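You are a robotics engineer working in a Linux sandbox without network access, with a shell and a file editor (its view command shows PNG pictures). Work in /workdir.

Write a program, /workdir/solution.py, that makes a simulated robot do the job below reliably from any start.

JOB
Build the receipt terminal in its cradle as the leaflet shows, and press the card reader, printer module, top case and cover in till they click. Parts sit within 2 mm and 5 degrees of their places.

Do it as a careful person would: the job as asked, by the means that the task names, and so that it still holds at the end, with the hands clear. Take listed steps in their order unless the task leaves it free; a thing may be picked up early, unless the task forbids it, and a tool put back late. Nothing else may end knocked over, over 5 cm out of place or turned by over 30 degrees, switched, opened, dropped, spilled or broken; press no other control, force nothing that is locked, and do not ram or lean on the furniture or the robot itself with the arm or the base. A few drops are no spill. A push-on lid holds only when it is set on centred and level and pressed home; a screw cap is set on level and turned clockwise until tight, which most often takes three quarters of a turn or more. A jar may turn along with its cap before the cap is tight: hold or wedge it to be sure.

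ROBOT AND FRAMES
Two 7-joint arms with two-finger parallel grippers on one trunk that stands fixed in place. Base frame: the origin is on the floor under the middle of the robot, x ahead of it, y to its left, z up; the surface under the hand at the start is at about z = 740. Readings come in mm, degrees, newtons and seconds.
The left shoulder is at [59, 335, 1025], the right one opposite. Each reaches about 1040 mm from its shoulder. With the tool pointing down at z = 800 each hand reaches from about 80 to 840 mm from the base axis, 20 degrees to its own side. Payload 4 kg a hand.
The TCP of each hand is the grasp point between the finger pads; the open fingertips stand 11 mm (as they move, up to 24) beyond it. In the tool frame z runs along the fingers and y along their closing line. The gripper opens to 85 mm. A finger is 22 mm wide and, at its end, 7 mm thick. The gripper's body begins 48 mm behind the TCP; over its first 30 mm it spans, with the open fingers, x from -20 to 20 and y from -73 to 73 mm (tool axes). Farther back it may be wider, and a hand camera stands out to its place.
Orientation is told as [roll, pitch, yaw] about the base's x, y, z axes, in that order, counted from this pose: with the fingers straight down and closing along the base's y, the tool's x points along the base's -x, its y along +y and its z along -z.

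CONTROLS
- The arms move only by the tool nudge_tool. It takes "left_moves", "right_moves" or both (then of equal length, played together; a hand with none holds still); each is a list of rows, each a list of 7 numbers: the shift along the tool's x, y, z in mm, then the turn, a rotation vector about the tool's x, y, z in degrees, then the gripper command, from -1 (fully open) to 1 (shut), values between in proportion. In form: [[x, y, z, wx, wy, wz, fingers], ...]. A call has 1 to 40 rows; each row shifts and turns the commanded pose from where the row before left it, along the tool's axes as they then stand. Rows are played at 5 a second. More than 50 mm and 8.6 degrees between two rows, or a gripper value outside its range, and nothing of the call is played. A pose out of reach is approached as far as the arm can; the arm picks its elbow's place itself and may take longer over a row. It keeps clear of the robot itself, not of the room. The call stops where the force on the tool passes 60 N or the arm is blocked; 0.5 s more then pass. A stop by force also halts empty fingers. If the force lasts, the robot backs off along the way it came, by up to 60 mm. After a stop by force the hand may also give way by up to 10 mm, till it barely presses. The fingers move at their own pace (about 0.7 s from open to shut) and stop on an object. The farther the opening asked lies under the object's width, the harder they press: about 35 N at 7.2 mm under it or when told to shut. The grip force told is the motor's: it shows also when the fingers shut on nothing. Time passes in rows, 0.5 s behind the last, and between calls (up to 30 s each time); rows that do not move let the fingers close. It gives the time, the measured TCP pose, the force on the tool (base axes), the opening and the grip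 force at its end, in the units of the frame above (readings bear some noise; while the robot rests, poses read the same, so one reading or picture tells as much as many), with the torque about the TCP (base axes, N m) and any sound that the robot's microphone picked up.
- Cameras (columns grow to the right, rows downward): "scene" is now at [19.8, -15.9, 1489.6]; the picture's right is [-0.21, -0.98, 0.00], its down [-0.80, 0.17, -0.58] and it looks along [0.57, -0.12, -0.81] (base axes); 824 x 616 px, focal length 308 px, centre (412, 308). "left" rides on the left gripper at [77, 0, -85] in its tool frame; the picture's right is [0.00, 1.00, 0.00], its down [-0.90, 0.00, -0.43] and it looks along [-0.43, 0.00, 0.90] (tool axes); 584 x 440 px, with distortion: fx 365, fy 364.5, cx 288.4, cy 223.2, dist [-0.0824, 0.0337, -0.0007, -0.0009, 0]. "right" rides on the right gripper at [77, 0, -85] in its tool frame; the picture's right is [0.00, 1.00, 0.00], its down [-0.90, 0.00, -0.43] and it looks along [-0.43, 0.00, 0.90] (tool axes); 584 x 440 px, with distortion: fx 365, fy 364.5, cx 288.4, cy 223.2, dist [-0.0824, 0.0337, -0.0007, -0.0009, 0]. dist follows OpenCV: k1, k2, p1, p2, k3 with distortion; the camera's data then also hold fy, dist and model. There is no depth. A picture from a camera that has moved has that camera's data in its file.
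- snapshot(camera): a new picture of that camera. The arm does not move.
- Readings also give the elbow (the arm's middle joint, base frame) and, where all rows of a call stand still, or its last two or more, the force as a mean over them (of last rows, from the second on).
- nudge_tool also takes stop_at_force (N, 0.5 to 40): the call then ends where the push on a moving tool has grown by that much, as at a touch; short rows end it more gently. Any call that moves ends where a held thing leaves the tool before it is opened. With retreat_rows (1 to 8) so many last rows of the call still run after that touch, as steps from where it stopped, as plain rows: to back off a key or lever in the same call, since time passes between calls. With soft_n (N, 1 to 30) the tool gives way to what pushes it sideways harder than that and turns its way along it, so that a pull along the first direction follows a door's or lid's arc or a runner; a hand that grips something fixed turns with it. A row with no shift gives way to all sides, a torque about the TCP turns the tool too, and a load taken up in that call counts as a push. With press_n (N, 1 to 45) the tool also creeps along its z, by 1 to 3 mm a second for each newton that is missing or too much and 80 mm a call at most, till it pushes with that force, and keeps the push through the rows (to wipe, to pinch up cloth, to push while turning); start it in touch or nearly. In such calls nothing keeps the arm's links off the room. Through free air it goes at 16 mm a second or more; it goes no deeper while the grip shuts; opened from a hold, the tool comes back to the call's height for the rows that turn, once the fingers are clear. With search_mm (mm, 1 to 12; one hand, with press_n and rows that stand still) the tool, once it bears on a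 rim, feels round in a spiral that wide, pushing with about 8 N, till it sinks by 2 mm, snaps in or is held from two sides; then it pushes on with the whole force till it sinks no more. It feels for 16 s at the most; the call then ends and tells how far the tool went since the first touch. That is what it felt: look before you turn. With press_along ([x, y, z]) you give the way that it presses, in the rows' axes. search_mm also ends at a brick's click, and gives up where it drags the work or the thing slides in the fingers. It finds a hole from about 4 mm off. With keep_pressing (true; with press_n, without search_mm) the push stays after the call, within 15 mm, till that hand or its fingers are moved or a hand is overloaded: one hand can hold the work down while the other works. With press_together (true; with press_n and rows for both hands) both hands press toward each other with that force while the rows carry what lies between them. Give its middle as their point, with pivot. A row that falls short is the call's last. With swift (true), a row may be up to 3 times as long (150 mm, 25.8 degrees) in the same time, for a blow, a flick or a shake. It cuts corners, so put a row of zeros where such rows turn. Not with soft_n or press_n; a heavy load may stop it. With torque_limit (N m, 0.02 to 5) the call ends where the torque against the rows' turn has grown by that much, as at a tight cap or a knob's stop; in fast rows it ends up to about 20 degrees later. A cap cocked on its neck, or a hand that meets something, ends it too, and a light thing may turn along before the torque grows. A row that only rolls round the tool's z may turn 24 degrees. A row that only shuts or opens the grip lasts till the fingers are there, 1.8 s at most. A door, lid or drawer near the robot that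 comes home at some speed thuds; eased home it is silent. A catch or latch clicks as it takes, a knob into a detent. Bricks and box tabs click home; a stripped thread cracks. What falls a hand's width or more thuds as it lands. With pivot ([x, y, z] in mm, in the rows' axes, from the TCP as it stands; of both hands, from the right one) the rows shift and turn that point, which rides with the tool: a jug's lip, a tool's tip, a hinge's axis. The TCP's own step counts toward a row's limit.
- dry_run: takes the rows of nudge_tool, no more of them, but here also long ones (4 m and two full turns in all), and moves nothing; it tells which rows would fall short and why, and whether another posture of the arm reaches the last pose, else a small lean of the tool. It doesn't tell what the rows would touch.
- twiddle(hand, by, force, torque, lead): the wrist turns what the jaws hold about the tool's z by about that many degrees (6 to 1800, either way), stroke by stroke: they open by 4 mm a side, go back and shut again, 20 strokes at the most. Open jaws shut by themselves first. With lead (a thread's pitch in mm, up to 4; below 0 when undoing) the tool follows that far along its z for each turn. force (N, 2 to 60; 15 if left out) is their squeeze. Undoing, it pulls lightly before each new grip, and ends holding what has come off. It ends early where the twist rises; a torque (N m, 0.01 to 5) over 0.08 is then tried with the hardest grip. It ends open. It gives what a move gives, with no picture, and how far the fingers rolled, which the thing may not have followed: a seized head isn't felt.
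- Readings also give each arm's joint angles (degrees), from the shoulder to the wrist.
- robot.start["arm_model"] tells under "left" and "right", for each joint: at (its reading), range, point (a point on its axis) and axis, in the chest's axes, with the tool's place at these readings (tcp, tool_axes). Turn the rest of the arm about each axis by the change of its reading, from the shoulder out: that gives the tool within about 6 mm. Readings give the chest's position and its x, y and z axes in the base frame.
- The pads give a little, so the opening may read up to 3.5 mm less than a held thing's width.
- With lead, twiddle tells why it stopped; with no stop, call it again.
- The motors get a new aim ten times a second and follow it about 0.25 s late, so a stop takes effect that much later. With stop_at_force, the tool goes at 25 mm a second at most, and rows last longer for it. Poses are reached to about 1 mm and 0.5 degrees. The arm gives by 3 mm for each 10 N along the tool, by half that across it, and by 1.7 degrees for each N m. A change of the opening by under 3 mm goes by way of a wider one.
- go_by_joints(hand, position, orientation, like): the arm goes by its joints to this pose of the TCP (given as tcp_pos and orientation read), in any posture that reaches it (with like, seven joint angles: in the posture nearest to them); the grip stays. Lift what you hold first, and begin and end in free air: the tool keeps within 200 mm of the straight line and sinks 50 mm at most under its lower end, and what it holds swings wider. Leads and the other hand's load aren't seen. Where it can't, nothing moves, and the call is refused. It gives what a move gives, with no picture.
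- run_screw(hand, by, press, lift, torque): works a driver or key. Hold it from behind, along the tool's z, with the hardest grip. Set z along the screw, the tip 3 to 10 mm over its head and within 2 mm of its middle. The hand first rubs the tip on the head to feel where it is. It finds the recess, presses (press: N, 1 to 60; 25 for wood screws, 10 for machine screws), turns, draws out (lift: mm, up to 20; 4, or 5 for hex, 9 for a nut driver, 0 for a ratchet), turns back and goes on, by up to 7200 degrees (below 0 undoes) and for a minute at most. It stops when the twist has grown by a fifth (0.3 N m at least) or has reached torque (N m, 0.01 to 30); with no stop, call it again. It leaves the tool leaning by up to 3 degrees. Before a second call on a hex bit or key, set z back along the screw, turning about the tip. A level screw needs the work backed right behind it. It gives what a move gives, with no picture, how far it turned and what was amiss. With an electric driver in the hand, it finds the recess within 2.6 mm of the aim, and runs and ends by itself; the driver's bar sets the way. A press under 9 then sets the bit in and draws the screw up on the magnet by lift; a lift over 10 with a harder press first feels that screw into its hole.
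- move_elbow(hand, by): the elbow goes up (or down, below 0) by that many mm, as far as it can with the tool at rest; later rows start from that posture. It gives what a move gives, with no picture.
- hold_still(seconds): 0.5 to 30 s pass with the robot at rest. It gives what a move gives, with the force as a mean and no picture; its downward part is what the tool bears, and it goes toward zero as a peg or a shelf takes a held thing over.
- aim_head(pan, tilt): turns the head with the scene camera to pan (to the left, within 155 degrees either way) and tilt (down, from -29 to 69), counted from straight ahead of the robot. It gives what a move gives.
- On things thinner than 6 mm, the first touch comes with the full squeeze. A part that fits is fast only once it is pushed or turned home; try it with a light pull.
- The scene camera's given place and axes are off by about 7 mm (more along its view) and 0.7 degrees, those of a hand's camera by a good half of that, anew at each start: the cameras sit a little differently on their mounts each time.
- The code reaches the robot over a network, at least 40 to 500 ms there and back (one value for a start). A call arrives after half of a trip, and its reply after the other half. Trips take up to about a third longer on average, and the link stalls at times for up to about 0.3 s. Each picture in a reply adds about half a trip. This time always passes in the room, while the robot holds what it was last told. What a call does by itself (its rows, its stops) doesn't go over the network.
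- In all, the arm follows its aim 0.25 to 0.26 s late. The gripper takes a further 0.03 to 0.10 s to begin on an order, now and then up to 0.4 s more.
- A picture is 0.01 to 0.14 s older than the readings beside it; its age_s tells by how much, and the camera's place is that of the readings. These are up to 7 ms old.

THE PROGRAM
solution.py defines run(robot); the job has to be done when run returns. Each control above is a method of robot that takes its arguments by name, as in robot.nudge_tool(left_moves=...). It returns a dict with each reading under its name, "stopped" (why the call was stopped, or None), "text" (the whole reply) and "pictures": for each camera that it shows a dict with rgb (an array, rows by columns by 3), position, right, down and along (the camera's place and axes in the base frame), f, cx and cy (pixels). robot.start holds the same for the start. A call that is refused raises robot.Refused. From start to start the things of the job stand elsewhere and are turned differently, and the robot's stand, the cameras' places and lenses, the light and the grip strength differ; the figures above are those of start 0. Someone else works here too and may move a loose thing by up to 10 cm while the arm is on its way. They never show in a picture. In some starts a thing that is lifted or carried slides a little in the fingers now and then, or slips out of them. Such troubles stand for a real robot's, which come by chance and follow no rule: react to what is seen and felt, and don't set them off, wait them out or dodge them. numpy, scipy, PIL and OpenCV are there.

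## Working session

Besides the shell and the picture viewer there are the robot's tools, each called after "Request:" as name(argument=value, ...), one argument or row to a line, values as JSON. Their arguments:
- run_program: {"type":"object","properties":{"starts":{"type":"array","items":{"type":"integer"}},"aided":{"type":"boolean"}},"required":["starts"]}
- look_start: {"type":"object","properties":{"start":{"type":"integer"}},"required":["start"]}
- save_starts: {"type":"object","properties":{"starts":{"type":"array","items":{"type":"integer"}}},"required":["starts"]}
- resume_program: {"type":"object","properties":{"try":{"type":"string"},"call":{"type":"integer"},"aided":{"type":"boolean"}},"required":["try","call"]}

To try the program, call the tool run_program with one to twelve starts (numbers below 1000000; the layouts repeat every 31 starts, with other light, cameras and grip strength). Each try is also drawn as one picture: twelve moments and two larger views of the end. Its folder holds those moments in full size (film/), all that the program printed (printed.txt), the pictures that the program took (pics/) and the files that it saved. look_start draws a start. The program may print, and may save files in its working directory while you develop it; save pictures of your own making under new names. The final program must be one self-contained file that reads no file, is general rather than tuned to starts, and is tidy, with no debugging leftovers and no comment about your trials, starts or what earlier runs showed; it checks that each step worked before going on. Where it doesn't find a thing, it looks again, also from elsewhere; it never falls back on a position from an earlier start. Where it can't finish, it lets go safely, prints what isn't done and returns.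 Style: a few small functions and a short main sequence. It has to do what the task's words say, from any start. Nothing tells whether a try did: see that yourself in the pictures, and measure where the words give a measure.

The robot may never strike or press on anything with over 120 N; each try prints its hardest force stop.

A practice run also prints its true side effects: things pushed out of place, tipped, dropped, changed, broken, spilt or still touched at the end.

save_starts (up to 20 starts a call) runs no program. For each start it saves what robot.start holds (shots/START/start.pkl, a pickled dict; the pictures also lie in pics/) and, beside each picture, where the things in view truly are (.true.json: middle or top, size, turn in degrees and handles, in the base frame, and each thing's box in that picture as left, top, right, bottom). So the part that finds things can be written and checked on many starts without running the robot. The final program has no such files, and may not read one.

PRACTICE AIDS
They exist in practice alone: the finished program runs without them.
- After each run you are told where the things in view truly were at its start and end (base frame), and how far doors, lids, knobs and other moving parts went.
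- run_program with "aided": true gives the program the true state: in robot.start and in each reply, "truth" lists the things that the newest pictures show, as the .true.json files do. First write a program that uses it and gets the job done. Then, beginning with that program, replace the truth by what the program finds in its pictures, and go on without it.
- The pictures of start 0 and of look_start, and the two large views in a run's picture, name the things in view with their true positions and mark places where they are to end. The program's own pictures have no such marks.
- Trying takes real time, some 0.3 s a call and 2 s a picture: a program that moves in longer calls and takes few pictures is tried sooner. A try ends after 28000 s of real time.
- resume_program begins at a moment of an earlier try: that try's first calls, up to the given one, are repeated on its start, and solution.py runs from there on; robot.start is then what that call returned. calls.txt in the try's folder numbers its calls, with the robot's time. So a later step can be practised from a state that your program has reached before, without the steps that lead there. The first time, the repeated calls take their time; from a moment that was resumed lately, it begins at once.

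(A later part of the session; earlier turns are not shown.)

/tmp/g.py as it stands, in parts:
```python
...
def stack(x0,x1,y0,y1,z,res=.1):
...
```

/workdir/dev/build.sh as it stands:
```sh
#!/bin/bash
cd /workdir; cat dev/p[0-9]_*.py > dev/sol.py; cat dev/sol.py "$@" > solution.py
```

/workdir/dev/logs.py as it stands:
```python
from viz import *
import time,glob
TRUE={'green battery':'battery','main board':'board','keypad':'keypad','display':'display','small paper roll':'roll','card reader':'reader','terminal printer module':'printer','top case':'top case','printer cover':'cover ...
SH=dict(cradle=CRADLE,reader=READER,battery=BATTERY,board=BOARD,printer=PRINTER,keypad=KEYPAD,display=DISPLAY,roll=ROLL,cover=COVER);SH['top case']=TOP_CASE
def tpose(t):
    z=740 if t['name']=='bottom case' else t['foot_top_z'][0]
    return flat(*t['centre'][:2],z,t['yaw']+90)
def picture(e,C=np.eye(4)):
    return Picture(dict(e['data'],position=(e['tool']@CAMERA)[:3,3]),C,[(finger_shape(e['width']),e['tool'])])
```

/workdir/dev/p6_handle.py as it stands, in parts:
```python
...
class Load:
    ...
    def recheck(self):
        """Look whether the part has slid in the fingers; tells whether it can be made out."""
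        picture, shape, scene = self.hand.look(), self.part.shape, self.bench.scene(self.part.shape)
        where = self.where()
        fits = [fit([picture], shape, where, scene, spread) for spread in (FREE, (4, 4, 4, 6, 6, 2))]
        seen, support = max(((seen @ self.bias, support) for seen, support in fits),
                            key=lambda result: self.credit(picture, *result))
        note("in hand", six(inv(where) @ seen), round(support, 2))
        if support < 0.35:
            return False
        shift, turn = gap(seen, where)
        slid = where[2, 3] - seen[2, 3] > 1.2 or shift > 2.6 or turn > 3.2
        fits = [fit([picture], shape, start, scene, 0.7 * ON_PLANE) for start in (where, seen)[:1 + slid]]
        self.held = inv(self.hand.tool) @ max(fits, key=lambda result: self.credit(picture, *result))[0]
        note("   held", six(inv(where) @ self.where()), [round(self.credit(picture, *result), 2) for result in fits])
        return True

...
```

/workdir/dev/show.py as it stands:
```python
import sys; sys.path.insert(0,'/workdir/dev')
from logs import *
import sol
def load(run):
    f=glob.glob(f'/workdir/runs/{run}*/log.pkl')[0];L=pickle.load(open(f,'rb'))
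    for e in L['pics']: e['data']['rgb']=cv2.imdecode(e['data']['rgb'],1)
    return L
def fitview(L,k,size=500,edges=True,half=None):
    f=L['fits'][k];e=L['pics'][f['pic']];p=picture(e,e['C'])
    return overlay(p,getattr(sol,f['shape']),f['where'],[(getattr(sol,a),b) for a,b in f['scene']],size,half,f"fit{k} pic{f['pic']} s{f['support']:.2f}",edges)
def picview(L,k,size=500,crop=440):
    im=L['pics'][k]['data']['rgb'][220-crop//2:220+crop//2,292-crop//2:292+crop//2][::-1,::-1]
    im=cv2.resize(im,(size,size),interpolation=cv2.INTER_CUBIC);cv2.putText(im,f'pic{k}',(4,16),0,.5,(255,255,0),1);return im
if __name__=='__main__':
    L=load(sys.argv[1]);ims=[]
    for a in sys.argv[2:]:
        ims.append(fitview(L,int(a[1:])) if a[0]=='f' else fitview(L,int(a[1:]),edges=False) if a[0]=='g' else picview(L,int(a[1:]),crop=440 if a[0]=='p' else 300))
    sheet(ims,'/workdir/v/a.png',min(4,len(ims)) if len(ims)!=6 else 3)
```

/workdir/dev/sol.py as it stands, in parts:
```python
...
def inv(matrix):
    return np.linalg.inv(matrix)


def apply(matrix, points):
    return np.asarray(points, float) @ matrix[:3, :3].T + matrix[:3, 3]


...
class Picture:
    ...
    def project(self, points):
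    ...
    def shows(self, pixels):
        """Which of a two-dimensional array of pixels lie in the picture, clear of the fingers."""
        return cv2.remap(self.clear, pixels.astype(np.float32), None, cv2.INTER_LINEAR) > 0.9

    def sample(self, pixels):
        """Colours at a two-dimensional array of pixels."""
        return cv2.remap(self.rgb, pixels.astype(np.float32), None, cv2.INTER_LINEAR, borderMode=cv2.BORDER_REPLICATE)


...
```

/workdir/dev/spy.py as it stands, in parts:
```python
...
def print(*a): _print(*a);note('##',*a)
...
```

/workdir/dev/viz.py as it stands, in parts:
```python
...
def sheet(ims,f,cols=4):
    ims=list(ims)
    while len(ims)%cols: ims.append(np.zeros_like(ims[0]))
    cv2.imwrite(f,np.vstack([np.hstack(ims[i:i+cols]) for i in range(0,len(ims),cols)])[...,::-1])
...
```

```bash
cd /workdir && sed -i "s/    l=re.sub(r'\\\\\[ +'/    l=re.sub(r'np.float64\\\\(([^)]*)\\\\),?',r'\\\\1',l);l=re.sub(r'\\\\[ +'/" dev/sum.sh && sed -n 7p dev/sum.sh | cut -c1-200; sed -i 's/\[round(self.credit(picture, \*result), 2) for result in fits\]/np.round([self.credit(picture, *result) for result in fits], 2)/' dev/p6_handle.py; for n in 75 76 78 82; do bash dev/sum.sh 030_start$n | cut -c1-330; done
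```

```text
    l=re.sub(r'np.float64\(([^)]*)\),?',r'\1',l);l=re.sub(r'\[ +','[',re.sub(r' +',' ',l.strip()));n=[float(x) for m in re.findall(r'\[([^\]]*)\]',l) for x in m.split()] if not l[:1].isdigit() and not
== 030_start75

card l3 
  ## DROP card reader 14 #0p24 ASKEW(566.6,-42.1,753.8,-3.9,-0.5,0.1 m0.83) lv0.0
  ## in place card reader F(-2.3) P P! I(-0.1,-0.1,0.8 t0.7 s0.92 c0.4,-0.1)
batte l0 
  ## DROP battery 25 #1p36 ASKEW(638.6,-37.0,758.5,13.1,-5.0,-10.1 m0.81) lv0.32
batte r36 STAGE [0. 8.5 5.5] 0 [21. -8. 0.] [9. -0. 0.] [394.68 100.15 740. 0. 0. 0. ]
batte l0  SLID(0.9,-0.1,-0.4,0.5,-1.0,-0.1 s0.91) L(0.1,-1.0,0.1) I(-0.1,-0.7,0.2 t0.9 s0.94 c-0.4,-0.4)
main l0 
  ## DROP main board 45 #2p56 ASKEW(627.6,-109.6,770.7,14.3,-15.9,84.7 m0.77) lv0.45
main r25 STAGE [0. 0. -0.7] 1 [19. -2. 0.] [0. -0. 0.] [394.68 140.15 740. 0. 0. 0. ]
  ## Starting again: the main board is not in the fingers.
  ## Starting again: the right hand did not get to its place (stopped in row 1 (right hand): the held thing left the tool; the commanded pose is now the measured one). #3p62 ASKEW(416.2,117.5,740.5,-0.4,0.1,-23.1 m0.86) lv0.86
main l5  I(-0.0,-0.6,0.5 t1.0 s0.93 c-0.8,-0.2) SLID(0.7,0.2,-2.8,0.4,-0.1,0.0 s0.74) L(0.1,0.1,0.1) I(0.0,-0.1,0.2 t1.0 s0.77 c-0.5,-0.0)
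print l25 STAGE [-0. -0.5 13. ] 0 [1. -7. 0.] [-0. -8. 0.] [414.18 120.2 740. 0. 0. 90. ]
  ## Starting again: the printer module is not where it was. #4p76 ASKEW(663.2,58.9,740.7,0.0,-0.5,100.8 m0.75) lv0.71
print r15  I(0.0,0.1,0.6 t0.5 s0.75 c-0.7,-0.2)
  ## DROP printer module 32 #5p86 ASKEW(714.4,-56.2,766.3,-21.1,-26.8,-13.7 m0.73) lv0.26
print l35 STAGE [1.5 0. 23. ] 1 [-19. -4. 0.] [-17. 10. 0.] [414.27 120.44 740. 0. 0. 60. ] SLID(-1.0,1.7,-3.3,2.5,-0.4,-0.8 s0.68)
print r6  I(-0.0,0.1,0.7 t0.6 s0.73 c-0.6,-0.3) SLID(-0.7,-0.2,-0.4,-0.3,0.6,0.2 s0.57) L(0.5,-0.0,1.0) P! I(-0.7,-0.6,-0.3 t1.4 s0.62 c-0.1,-0.3)
keypa l0 
  ## DROP keypad 42 #6p106 ASKEW(558.5,10.7,765.0,-42.0,-3.7,8.2 m0.8) lv0.42
keypa l21 STAGE [0. 0. 5.5] 0 [-40. -7. 0.] [2. -0. 0.] [414.68 0.15 740. 0. 0. 0. ]
keypa l0 
  ## Starting again: the keypad has slipped out. #7p119 ASKEW(443.8,-9.0,740.5,0.0,-0.5,-0.1 m0.87) lv0.87
keypa l0  L(0.6,0.8,0.4) I(0.3,0.4,0.1 t0.9 s0.91 c-0.2,0.5)
displ r0 
  ## DROP display 37 #8p136 ASKEW(639.5,-75.9,772.5,46.1,45.8,-87.1 m0.51) lv0.21
  spotted display [603.39 -521.09 740. 0. 0. 93.48] 0.29 #9p148 ASKEW( m0.0) #10p152 ASKEW(629.5,-77.2,773.9,43.9,40.9,-86.9 m0.52) lv0.07
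  spotted display [936.68 -403.34 740. -0. -0. -117.3 ] 0.26 #11p164 ASKEW(913.4,-384.5,770.9,166.7,13.0,42.2 m0.26) lv0.12 #12p168 ASKEW( m0.0)
  spotted display [762.33 448.08 740. 0. 0. 3.79] 0.26
  ## Stopped: the display is not to be seen. Not done: display, top case, paper roll, cover.
== 030_start76

card l0 
  ## Starting again: the card reader is not in the fingers. #0p24 ASKEW(444.6,244.6,740.4,0.9,0.1,16.9 m0.9) lv0.89
card l10 
  ## DROP card reader 34 #1p34 ASKEW(566.8,8.1,768.7,115.7,-109.0,-12.7 m0.67) lv0.0
card r238 STAGE [-0. -1. 7.5] 0 [-4. -31. 0.] [34. 19. -0.] [397.51 -33.95 760. 29.58 -110.4 -110.4 ] SLID(-0.1,-0.3,0.6,-2.5,1.4,0.1 s0.99) #2p41 ASKEW(242.7,22.1,783.1,-177.1,0.4,23.2 m0.24) lv0.0
  close card reader [751. 275.43 740. 0. 0. -0.11] 0.46 #3p53 ASKEW(752.7,274.2,749.7,0.6,173.0,4.7 m0.49) lv0.43 #4p57 ASKEW(472.9,71.3,755.2,174.6,16.2,-3.0 m0.14) lv0.0
  spotted card reader [903.15 -231.47 740. 0. 0. -7.95] 0.55
  close card reader [901.73 -223.61 740. 0. 0. -9.53] 0.46 #5p69 ASKEW(903.4,-304.2,781.6,-27.1,-40.9,28.8 m0.32) lv0.1 #6p72 ASKEW(845.1,-133.7,829.6,44.5,-48.6,-6.1 m0.35) lv0.04
  spotted card reader [839.86 222.1 740. -0. -0. -178.45] 0.54
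  ## Stopped: the card reader is not to be seen. Not done: card reader, battery, main board, printer module, keypad, display, top case, paper roll, cover.
== 030_start78

  spotted printer module [797.11 236.63 740. 0. 0. 164.92] 0.59
card l0 
  ## DROP card reader 30 #0p24 ASKEW(513.2,-40.0,768.7,-118.6,-118.9,17.0 m0.63) lv0.0
card l265 STAGE [7. 0. 7.5] 1 [-38. 14. 0.] [-46. 26. 0.] [406.8 4.16 754.1 46.72 -80.93 46.72] SLID(-1.7,1.8,1.9,-2.2,4.6,-0.9 s0.98) #1p31 ASKEW(407.6,7.2,756.5,-15.6,29.4,58.5 m0.42) lv0.27
  close card reader [700.83 225.33 740. 0. 0. 0.2 ] 0.48 #2p43 ASKEW(702.5,224.3,747.2,-174.4,0.6,7.8 m0.53) lv0.44
card l220 STAGE [-0. -9.5 8. ] 0 [0. 5. -0.] [3. 5. -0.] [404.35 -0.08 749.7 90. -155.88 -0. ]
  ## Starting again: the card reader does not lie in the fingers as it should.
  close card reader [701.64 224.68 740. 0. 0. -0.18] 0.48 #3p49 ASKEW(703.2,223.8,746.7,-174.1,-0.3,7.6 m0.53) lv0.44
  ## draw near card reader
  ## Stopped: the card reader is out of reach. Not done: card reader, battery, main board, printer module, keypad, display, top case, paper roll, cover.
== 030_start82

card l8 
  ## DROP card reader 42 #0p24 ASKEW(626.2,8.9,764.9,-79.5,152.6,-7.4 m0.59) lv0.0
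card l261 STAGE [0. 0. 7.5] 1 [-35. 16. 0.] [0. -48. 0.] [499.85 -9.89 754. 0. 90. 0. ] #1p31 ASKEW(498.5,-9.2,754.8,0.9,89.8,-1.1 m0.73) lv0.15
card l87 STAGE [6. 0. 5.] 1 [0. 15. -0.] [-13. 22. 0.] [507.86 -8.07 750.65 63.58 17.04 -137.91] SLID(0.3,-1.2,-0.5,-0.1,0.2,-0.0 s0.99)
card l8  L(0.4,-0.4,-0.0) F(0.2)! I(-0.2,-0.0,0.5 t0.1 s0.91 c-0.0,0.4)
batte l3 
  ## DROP battery 2
  close battery [685.22 10.42 740. 0. 0. -0.16] 0.52 #2p51 ASKEW(678.5,10.4,751.7,-0.7,0.6,0.0 m0.87) lv0.46
  ## in place battery I(0.2,-0.2,0.1 t0.7 s0.87 c-0.5,0.3)
main l0  I(0.2,-0.3,0.3 t0.8 s0.91 c-0.3,0.2)
  ## DROP main board 17 #3p63 ASKEW(650.8,21.8,777.1,14.2,0.2,-1.6 m0.82) lv0.13
main l45 STAGE [0. 0. -1.] 1 [13. -16. 0.] [0. -15. 0.] [444.7 -9.97 740. 0. 0. 0. ]
main l5  I(0.2,-0.3,0.5 t0.7 s0.94 c-0.3,0.2) L(0.2,0.7,-0.5) I(-0.7,0.3,0.0 t0.8 s0.77 c-0.5,0.3)
print l15 
  ## DROP printer module 17 #4p83 ASKEW(767.4,-0.5,765.1,-15.8,-24.1,6.3 m0.7) lv0.12
print l44 STAGE [1.5 0. 23. ] 1 [-16. -9. 0.] [0. 16. -0.] [464.75 -9.45 740. 0. 0. 0. ]
print l15  I(-0.7,0.3,0.3 t0.9 s0.75 c-0.4,0.3) L(0.8,0.4,1.2) P! I(0.5,-0.1,0.5 t0.7 s0.74 c0.2,0.8)
keypa r0 
  ## DROP keypad 26 #5p103 ASKEW(571.4,18.4,758.2,-0.4,-35.6,-0.9 m0.83) lv0.52
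keypa l16 STAGE [0. 0. 5.5] 0 [-1. -36. 0.] [0. -0. 0.] [464.7 -9.95 740. 0. 0. 0. ]
keypa l0  L(-1.0,-0.5,6.7) L(-0.4,-0.1,0.2) I(0.2,0.3,0.7 t1.0 s0.87 c-0.6,0.7)
displ r17 
  ## DROP display 31 #6p124 ASKEW(703.0,-11.8,779.9,1.8,12.1,17.7 m0.85) lv0.0
displ r45 STAGE [14.5 0. 0.5] 1 [8. -13. 0.] [0. -27. 0.] [464.7 -9.95 740. 0. 0. 0. ]
displ l11  I(0.0,0.3,0.7 t1.1 s0.87 c-0.4,0.8) L(-0.1,-0.2,0.5) I(0.0,-0.3,0.4 t0.3 s0.9 c-0.6,0.5)
top r3 
  ## DROP top case 17 #7p144 ASKEW(652.7,-42.4,765.8,36.2,-0.7,-2.5 m0.75) lv0.07
top r16 STAGE [-7 0 18] 1 [36. -2. 0.] [0. -0. 0.] [444.7 -9.97 740. 0. 0. 0. ]
top l0  I(-0.1,-0.4,0.6 t0.3 s0.93 c-0.6,0.6) L(0.7,-0.1,2.0) P! I(-0.1,-0.4,0.7 t0.4 s0.9 c-0.3,0.7)
paper l17 
  ## DROP paper roll 12 #8p164 ASKEW(757.3,16.9,776.5,-73.8,35.1,-136.6 m0.91) lv0.25
paper r286 STAGE [0 0 20] 1 [33. -21. 0.] [0. 24. -0.] [484.7 -9.92 740. 0. 0. 0. ]
  ## Starting again: the fingers met something at the paper roll. #9p169 ASKEW(782.3,10.9,791.4,-134.8,-28.4,70.6 m0.91) lv0.26
paper r307 STAGE [7.5 0. 12.5] 1 [33. -4. 0.] [0. 8. -0.] [484.7 -9.92 740. 0. 0. 0. ]
  ## Starting again: the fingers met something at the paper roll. I(-0.0,-0.0,0.1 t0.3 s0.89 c-0.5,0.7) F(0.1) P P I(0.1,-0.4,1.8 t0.5 s0.76 c0.7,0.3) F(-2.8)! #10p178 ASKEW(770.0,4.3,795.9,-2.6,165.5,45.8 m0.9) lv0.3
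paper r274 STAGE [-7.5 0. 12.5] 1 [31. -5. 0.] [0. -8. 0.] [484.7 -9.92 740. 0. 0. 0. ]
  ## Starting again: the fingers met something at the paper roll. I(-0.2,-0.3,0.6 t0.3 s0.89 c0.7,0.8) F(0.2) P P I(-0.2,0.1,1.8 t0.3 s0.77 c0.7,0.7) F(-3.3)! #11p187 ASKEW(757.0,9.8,784.4,18.8,94.4,29.3 m0.9) lv0.33
paper r261 STAGE [0 0 20] 1 [31. -22. 0.] [0. -24. 0.] [484.7 -9.92 740. 0. 0. 0. ]
  ## Starting again: the fingers met something at the paper roll. I(-0.1,-0.2,0.4 t0.4 s0.92 c0.4,0.7) F(0.2) P P I(-0.3,-0.4,1.6 t0.9 s0.76 c0.6,1.1) F(-3.1)! #12p196 ASKEW(758.9,15.0,776.2,25.4,56.4,19.8 m0.91) lv0.25
paper r296 STAGE [-7.5 0. 12.5] 1 [31. -5. 0.] [0. -8. 0.] [484.7 -9.92 740. 0. 0. 0. ]
  ## Starting again: the fingers met something at the paper roll. #13p201 ASKEW(768.6,4.8,796.0,-2.6,162.6,45.2 m0.9) lv0.29
paper r312 STAGE [-7.5 0. 9. ] 1 [31. -5. 0.] [0. -8. 0.] [484.7 -9.92 740. 0. 0. 0. ]
  ## Starting again: the fingers met something at the paper roll. #14p206 ASKEW(767.0,4.8,795.5,-147.1,-0.5,-22.8 m0.89) lv0.3
paper r312 STAGE [7.5 0. 12.5] 1 [31. -5. 0.] [0. 8. -0.] [484.7 -9.92 740. 0. 0. 0. ]
  ## Starting again: the fingers met something at the paper roll. I(-0.1,-0.4,0.6 t0.4 s0.9 c0.4,0.8) F(0.2) P P I(-0.8,-0.2,1.3 t1.1 s0.76 c0.5,1.1) F(-3.8) P! #15p215 ASKEW(758.9,14.7,778.6,-89.5,34.9,-130.4 m0.9) lv0.3
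paper r289 STAGE [0 0 20] 1 [29. -25. 0.] [0. 24. -0.] [484.7 -9.92 740. 0. 0. 0. ]
  ## Starting again: the paper roll is not in the fingers. I(-0.1,0.0,0.1 t0.3 s0.89 c0.7,0.8) F(0.3) P P I(0.1,-0.2,1.4 t0.4 s0.75 c0.7,0.7) F(-7.9)! #16p225 ASKEW(773.8,20.1,770.6,14.4,47.8,-170.7 m0.9) lv0.31
paper r374 STAGE [7.5 0. 9. ] 1 [31. -5. 0.] [0. 8. -0.] [484.7 -9.92 740. 0. 0. 0. ]
  ## Starting again: the fingers met something at the paper roll. #17p230 ASKEW(784.5,9.5,790.2,23.3,-117.7,-29.7 m0.9) lv0.27
paper r392 STAGE [-7.5 0. 9. ] 1 [31. -5. 0.] [0. -8. 0.] [484.7 -9.92 740. 0. 0. 0. ]
  ## Starting again: the fingers met something at the paper roll. #18p235 ASKEW(757.1,13.8,779.1,-91.4,30.7,-125.3 m0.9) lv0.31
paper r390 STAGE [0. 0. 9.] 1 [30. -37. 0.] [-32. -19. 0.] [484.7 -9.92 740. 0. 0. 120. ]
  ## Starting again: the fingers met something at the paper roll.
  ## Stopped: the paper roll did not go in. Not done: paper roll, cover.
```

```bash
cd /workdir && python dev/show.py 030_start78 q31 q32 q33 q34 q24 q25 q43 q44
```

```text
(no output)
```

View /workdir/v/a.png

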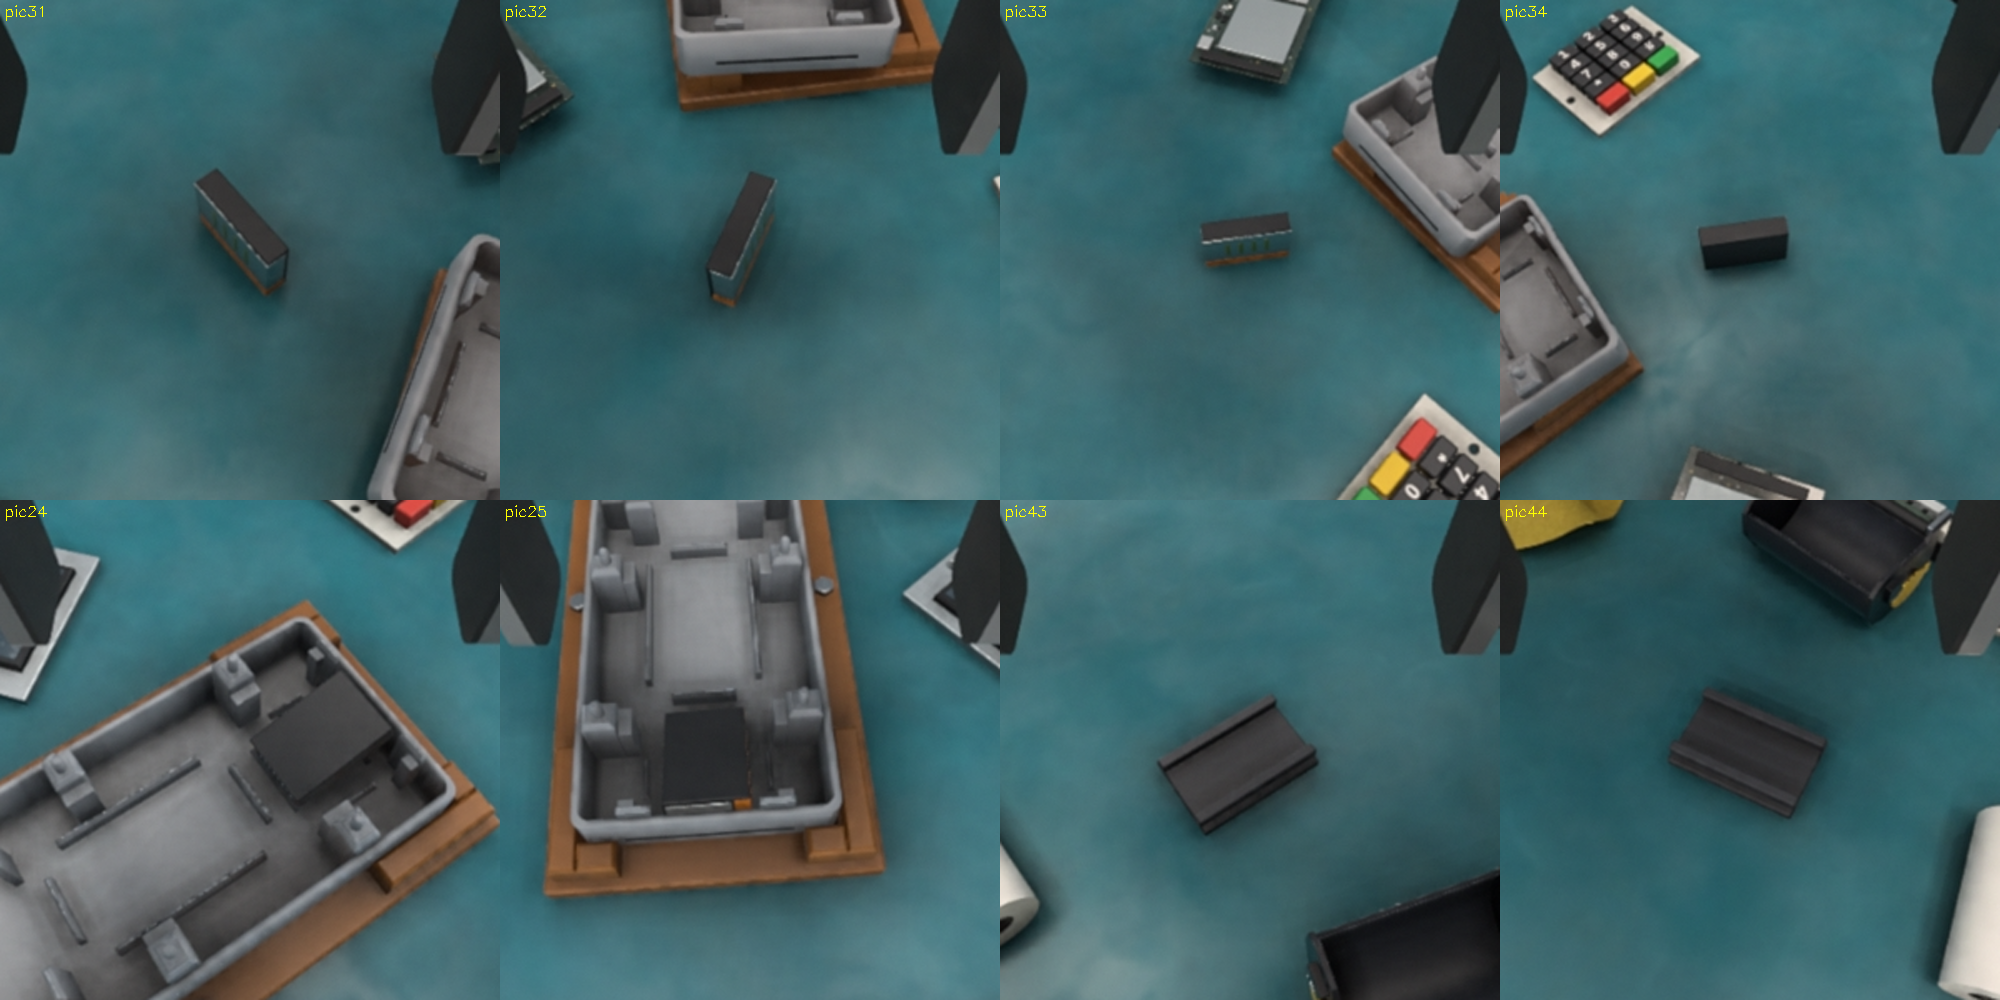

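```bash
cd /workdir && python dev/show.py 030_start75 q136 q137 q138 q139 && cp v/a.png v/b.png && python dev/show.py 030_start80 q24 q25 q26 q27 && cp v/a.png v/c.png && python dev/show.py 030_start76 p41 p42 p43 p44 && python -c "
import cv2,numpy as np
cv2.imwrite('v/a.png',np.vstack([cv2.imread(f'v/{k}.png') for k in 'bca']))"; cat dev/t_askew.py dev/addcase.py dev/logs.py; cat /tmp/new.txt | cut -c1-200
```

```text
import sys,os; os.environ['OMP_NUM_THREADS']='1';os.environ['OPENBLAS_NUM_THREADS']='1';sys.path.insert(0,'/workdir/dev');sys.path.insert(0,'/tmp')
from show import *
from multiprocessing import Pool
cv2.setNumThreads(1)
C=pickle.load(open('/workdir/dev/askew_cases.pkl','rb'))
if os.environ.get('SHADE'): sol.SHADE=float(os.environ['SHADE'])
def one(c):
    f=c['f'];scene=[(getattr(sol,a),b) for a,b in f['scene']];sh=getattr(sol,f['shape'])
    scene=[s for s in scene if s[0] not in(LEAFLET,WALL)]+[(LEAFLET,scene[1][1]),(WALL,scene[1][1])]
    P=[picture(e,e['C']) for e in c['es']];t=time.time()
    W,m=detect_askew(P,sh,scene,lambda w:True)
    txt=f"{c['name']} {f['shape'][:5]} vis{c['vis']} {time.time()-t:.0f}s m {m:.2f} d {np.linalg.norm(apply(W,sh.middle)-c['t']):.1f} up {W[2,:3].round(2)}"
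    return txt,overlay(P[1],sh,W,scene,200,None,c['name'],True)
sel=[c for c in C if (len(sys.argv)<2 and c['name'] not in('14.6:6','14.6:7') or c['name'] in sys.argv[1:])];ims=[]
for txt,im in Pool(2).imap(one,sel): print(txt,flush=True);ims.append(im)
sheet(ims,'/workdir/v/a.png',8)
import sys; sys.path.insert(0,'/workdir/dev')
from show import *
run,k,*t=sys.argv[1:];L=load(run);a=L['askew'][int(k)];C=pickle.load(open('/workdir/dev/askew_cases.pkl','rb'))
C.append(dict(f=dict(scene=a['scene'],shape=a['shape']),es=[L['pics'][i] for i in a['pics']],name=f"{int(run[:3])}.{run.split('start')[1]}:{k}",vis=1,t=np.array(t,float) if t else apply(a['where'],getattr(sol,a['shape']).middle)))
pickle.dump(C,open('/workdir/dev/askew_cases.pkl','wb'));print(len(C))
from viz import *
import time,glob
TRUE={'green battery':'battery','main board':'board','keypad':'keypad','display':'display','small paper roll':'roll','card reader':'reader','terminal printer module':'printer','top case':'top case','printer cover':'cover','bottom case':'cradle'}
SH=dict(cradle=CRADLE,reader=READER,battery=BATTERY,board=BOARD,printer=PRINTER,keypad=KEYPAD,display=DISPLAY,roll=ROLL,cover=COVER);SH['top case']=TOP_CASE
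def tpose(t):
    z=740 if t['name']=='bottom case' else t['foot_top_z'][0]
    return flat(*t['centre'][:2],z,t['yaw']+90)
def picture(e,C=np.eye(4)):
    return Picture(dict(e['data'],position=(e['tool']@CAMERA)[:3,3]),C,[(finger_shape(e['width']),e['tool'])])
14.11:0 READE vis4 14s m 0.85 d 0.5 up [0.01 0.01 1.  ]
14.11:1 BATTE vis4 15s m 0.71 d 0.4 up [ 0.05 -0.98  0.17]
14.11:2 BATTE vis1 10s m 0.14 d 359.5 up [-0.77  0.01 -0.64]
14.11:4 BATTE vis0 11s m 0.27 d 445.5 up [-0.17 -0.35 -0.92]
14.6:0 READE vis4 12s m 0.82 d 0.9 up [0.01 0.   1.  ]
15.11:0 READE vis4 13s m 0.81 d 1.2 up [-0.34  0.92 -0.21]
15.18:0 READE vis4 13s m 0.88 d 1.0 up [0.1  0.2  0.97]
15.18:1 BATTE vis4 12s m 0.84 d 0.8 up [-0.12  0.01  0.99]
15.18:2 BATTE vis3 13s m 0.65 d 17.9 up [-0.18  0.13  0.98]
15.18:3 BOARD vis4 19s m 0.73 d 1.0 up [0.05 0.01 1.  ]
15.18:4 BOARD vis1 13s m 0.40 d 402.2 up [ 0.01  0.66 -0.75]
15.18:5 BOARD vis4 18s m 0.73 d 1.1 up [ 0.05 -0.    1.  ]
15.18:6 PRINT vis4 21s m 0.75 d 1.7 up [0.37 0.63 0.68]
15.18:7 KEYPA vis4 15s m 0.83 d 0.7 up [ 0.01 -0.1   0.99]
15.18:8 DISPL vis4 11s m 0.89 d 0.4 up [0.01 0.   1.  ]
15.18:9 DISPL vis4 13s m 0.87 d 0.3 up [ 0. -0.  1.]
15.18:10 DISPL vis3 12s m 0.91 d 0.2 up [ 0.   -0.01  1.  ]
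15.18:11 DISPL vis0 10s m 0.69 d 348.4 up [ 0.01 -0.   -1.  ]
15.6:0 READE vis4 16s m 0.67 d 4.8 up [-0.93  0.17  0.32]
15.6:1 BATTE vis4 13s m 0.82 d 0.7 up [-0.12 -0.01  0.99]
15.6:2 BOARD vis4 16s m 0.78 d 1.1 up [-0.01  0.26  0.96]
15.6:3 PRINT vis4 22s m 0.76 d 0.8 up [-0.2   0.    0.98]
15.6:4 KEYPA vis4 14s m 0.81 d 0.1 up [0.04 0.08 1.  ]
15.6:5 DISPL vis4 11s m 0.85 d 0.8 up [-0.01 -0.    1.  ]
15.6:6 DISPL vis4 14s m 0.82 d 0.9 up [-0.01 -0.1   1.  ]
15.6:7 DISPL vis4 11s m 0.83 d 0.3 up [-0.01  0.    1.  ]
15.6:8 DISPL vis4 11s m 0.85 d 0.8 up [ 0. -0.  1.]
15.6:9 TOP_C vis4 28s m 0.82 d 0.4 up [0.01 0.16 0.99]
15.6:10 TOP_C vis1 18s m 0.21 d 79.3 up [-0.94 -0.34 -0.1 ]
15.6:11 ROLL vis4 15s m 0.91 d 0.8 up [-0.74 -0.51 -0.44]
15.6:12 ROLL vis4 14s m 0.89 d 0.8 up [-0.71 -0.52 -0.47]
15.9:0 READE vis4 15s m 0.59 d 0.8 up [-0.12  0.12 -0.98]
22.69:0 PRINT vis3 11s m 0.76 d 0.7 up [-0.01  0.    1.  ]
29.75:0 READE vis1 16s m 0.64 d 0.1 up [-0.01 -0.16 -0.99]
29.75:2 READE vis1 15s m 0.63 d 0.2 up [-0.01 -0.15 -0.99]
```

View /workdir/v/a.png

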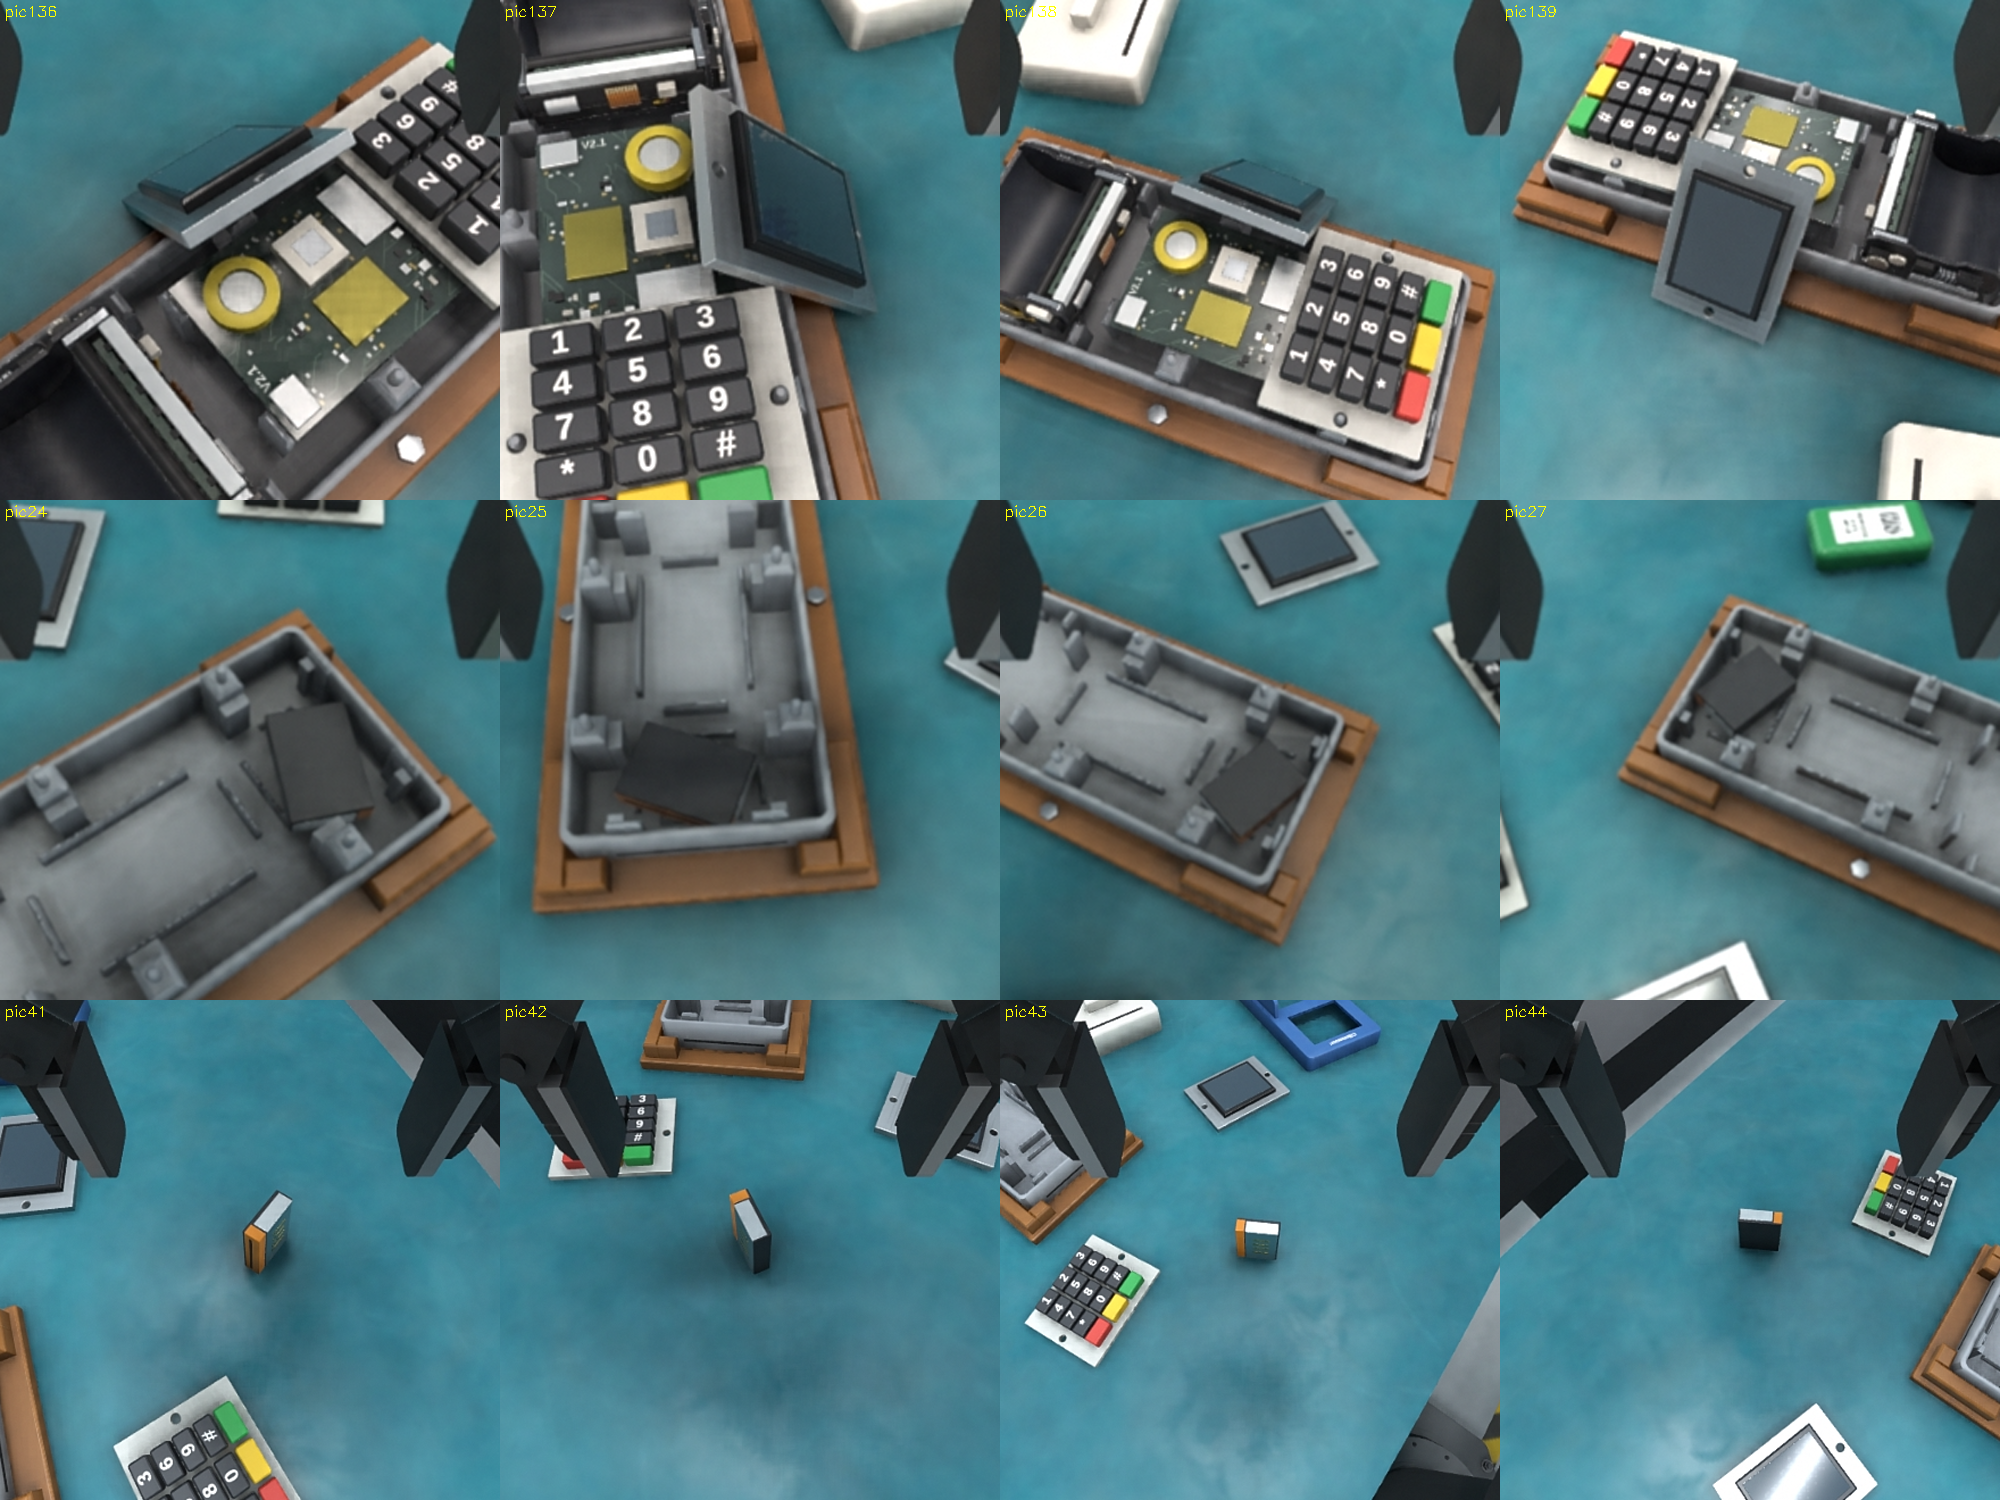

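```bash
cd /workdir && bash dev/build.sh dev/spy.py && python dev/addcase.py 030_start75 8 634 -90 771; python dev/addcase.py 030_start76 2 393 -28 760; python dev/addcase.py 030_start78 1 405 2 754; python dev/addcase.py 030_start80 0 514 -36 759; python dev/addcase.py 030_start76 1; python dev/addcase.py 030_start78 0; python dev/addcase.py 030_start82 0; python dev/addcase.py 030_start82 1; cat /tmp/d.py; cat dev/viz.py; python - <<'P'
import json,glob
for f in sorted(glob.glob('/workdir/shots/*/pics/000_scene.true.json'))[:4]:
    d=json.load(open(f)); T=d if isinstance(d,list) else d.get('things',d)
    print(f,[ (t['name'],t['centre'],t.get('size')) for t in T if t['name'] not in ('green battery','main board','keypad','display','card reader','top case','printer cover')])
P
```

```text
38
39
40
41
42
43
44
45
import sys; sys.path.insert(0,'/workdir/dev')
from show import *
from sol import *
np.set_printoptions(suppress=True,precision=2,linewidth=200)
ims=[]
for run,k in (('029_start75',4),('029_start74',0)):
    L=load(run);a=L['askew'][k];P=[picture(L['pics'][i],L['pics'][i]['C']) for i in a['pics']];sc=[(getattr(sol,n),b) for n,b in a['scene']];S=getattr(sol,a['shape']);W=a['where']
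    print(fit(P,S,W,sc,FREE)[1],[np.array(likeness(p,S,W,sc)) for p in P])
    for p in P: ims.append(overlay(p,S,W,sc,480,None,run,True))
sheet(ims,'/workdir/v/a.png',4)
import sys; sys.path.insert(0,'/workdir/dev')
from sol import *
import pickle
def overlay(pic,shape,where,scene,size=440,half=None,text='',edges=True):
    c=pic.project(apply(where,shape.corners)); mid=(c.min(0)+c.max(0))/2
    half=half or max((c.max(0)-c.min(0)).max()/2+12,30)
    half=min(half,300); k=size/(2*half)
    M=np.array([[-k,0,size/2+k*mid[0]],[0,-k,size/2+k*mid[1]]])
    im=cv2.warpAffine(pic.rgb,M,(size,size),flags=cv2.INTER_CUBIC).clip(0,255).astype(np.uint8)
    e=find_edges(pic,shape,where,scene,4) if edges else None
    if e is not None:
        f,s=e.nearest_peak(np.zeros(len(e.points)),1.0)
        for p,ok in zip(e.pixels@M[:,:2].T+M[:,2],(s>.25)&(abs(f)<1.2)):
            cv2.circle(im,(int(p[0]*16),int(p[1]*16)),18,(0,255,0) if ok else (255,0,255),-1,cv2.LINE_AA,4)
    for i,t in enumerate(text.split('\n')):
        cv2.putText(im,t,(4,16+16*i),0,.5,(0,0,0),3);cv2.putText(im,t,(4,16+16*i),0,.5,(255,255,0),1)
    return im
def sheet(ims,f,cols=4):
    ims=list(ims)
    while len(ims)%cols: ims.append(np.zeros_like(ims[0]))
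    cv2.imwrite(f,np.vstack([np.hstack(ims[i:i+cols]) for i in range(0,len(ims),cols)])[...,::-1])
def mount(side): return np.array([[0,-.9026,-.4305,77],[1,0,0,0],[0,-.4305,.9026,-85],[0,0,0,1]])
def six(T): return np.r_[T[:3,3],turn_of(T)].round(2)
np.set_printoptions(suppress=True,linewidth=200)
/workdir/shots/0/pics/000_scene.true.json [('small paper roll', [643.0, 256.0, 755.0], [57.0, 30.0, 30.0]), ('terminal printer module', [714.0, 22.0, 756.0], [71.0, 60.0, 32.0]), ('board rest', [570.0, 7.0, 747.0], [100.0, 40.0, 14.0]), ('roll rest', [700.0, 130.0, 744.0], [34.0, 50.0, 9.0]), ('bottom case', [595.0, -140.0, 765.0], [86.0, 210.0, 34.0]), ('yellow display cloth', [815.0, 315.0, 754.0], None)]
/workdir/shots/1/pics/000_scene.true.json [('small paper roll', [638.0, 1.0, 755.0], [57.0, 30.0, 30.0]), ('terminal printer module', [633.0, 261.0, 756.0], [71.0, 60.0, 32.0]), ('board rest', [495.0, 106.0, 747.0], [100.0, 40.0, 14.0]), ('bottom case', [645.0, -90.0, 765.0], [86.0, 210.0, 34.0]), ('roll rest', [750.0, 180.0, 744.0], [34.0, 50.0, 9.0])]
/workdir/shots/10/pics/000_scene.true.json [('small paper roll', [734.0, 203.0, 755.0], [57.0, 30.0, 30.0]), ('terminal printer module', [730.0, 38.0, 756.0], [71.0, 60.0, 32.0]), ('bottom case', [645.0, -140.0, 765.0], [86.0, 210.0, 34.0]), ('roll rest', [750.0, 130.0, 744.0], [34.0, 50.0, 9.0])]
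/workdir/shots/1001/pics/000_scene.true.json [('small paper roll', [552.0, 239.0, 755.0], [57.0, 30.0, 30.0]), ('terminal printer module', [669.0, 17.0, 756.0], [71.0, 60.0, 32.0]), ('board rest', [572.0, 114.0, 747.0], [100.0, 40.0, 14.0]), ('roll rest', [700.0, 180.0, 744.0], [34.0, 50.0, 9.0]), ('bottom case', [595.0, -90.0, 765.0], [86.0, 210.0, 34.0])]
```

```bash
cd /workdir && cat > /tmp/e.py <<'P'
import sys; sys.path.insert(0,'/workdir/dev')
from show import *
ims=[]
for run,ks in (('030_start76',(41,44,0,4)),('030_start78',(0,1,4,5))):
  L=load(run);cr=L['askew'][0]['scene'][1][1]
  x=np.arange(-480,480,2.);y=np.arange(-900,900,2.)
  G=apply(cr,np.stack(np.meshgrid(x,y,0,indexing='ij'),-1)[:,:,0]);out=np.zeros(G.shape,np.float32)
  for k in [*range(8),*ks]:
    e=L['pics'][k];p=picture(e,L['pics'][30]['C'] if e['side']==L['pics'][30]['side'] else np.eye(4));px=p.project(G);ok=p.shows(px)&(apply(inv(p.pose),G)[...,2]>50)&(np.abs(px-(292,220)).max(-1)<290);out[ok]=p.sample(px)[ok]
  im=out[::-1,::-1].clip(0,255).astype(np.uint8).copy()
  for v in range(-400,401,100): cv2.putText(im,str(v),(2,240-v//2),0,.4,(255,255,0));cv2.line(im,(30,240-v//2),(60,240-v//2),(255,255,0))
  for v in range(-800,801,200): cv2.putText(im,str(v),(450-v//2,475),0,.4,(255,255,0))
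  ims.append(im);print(cr[:3,3])
sheet(ims,'/workdir/v/a.png',1)
P
python /tmp/e.py
```

```text
[645.15565317  10.11704547 740.        ]
[594.39476739 -39.92061143 740.        ]
```

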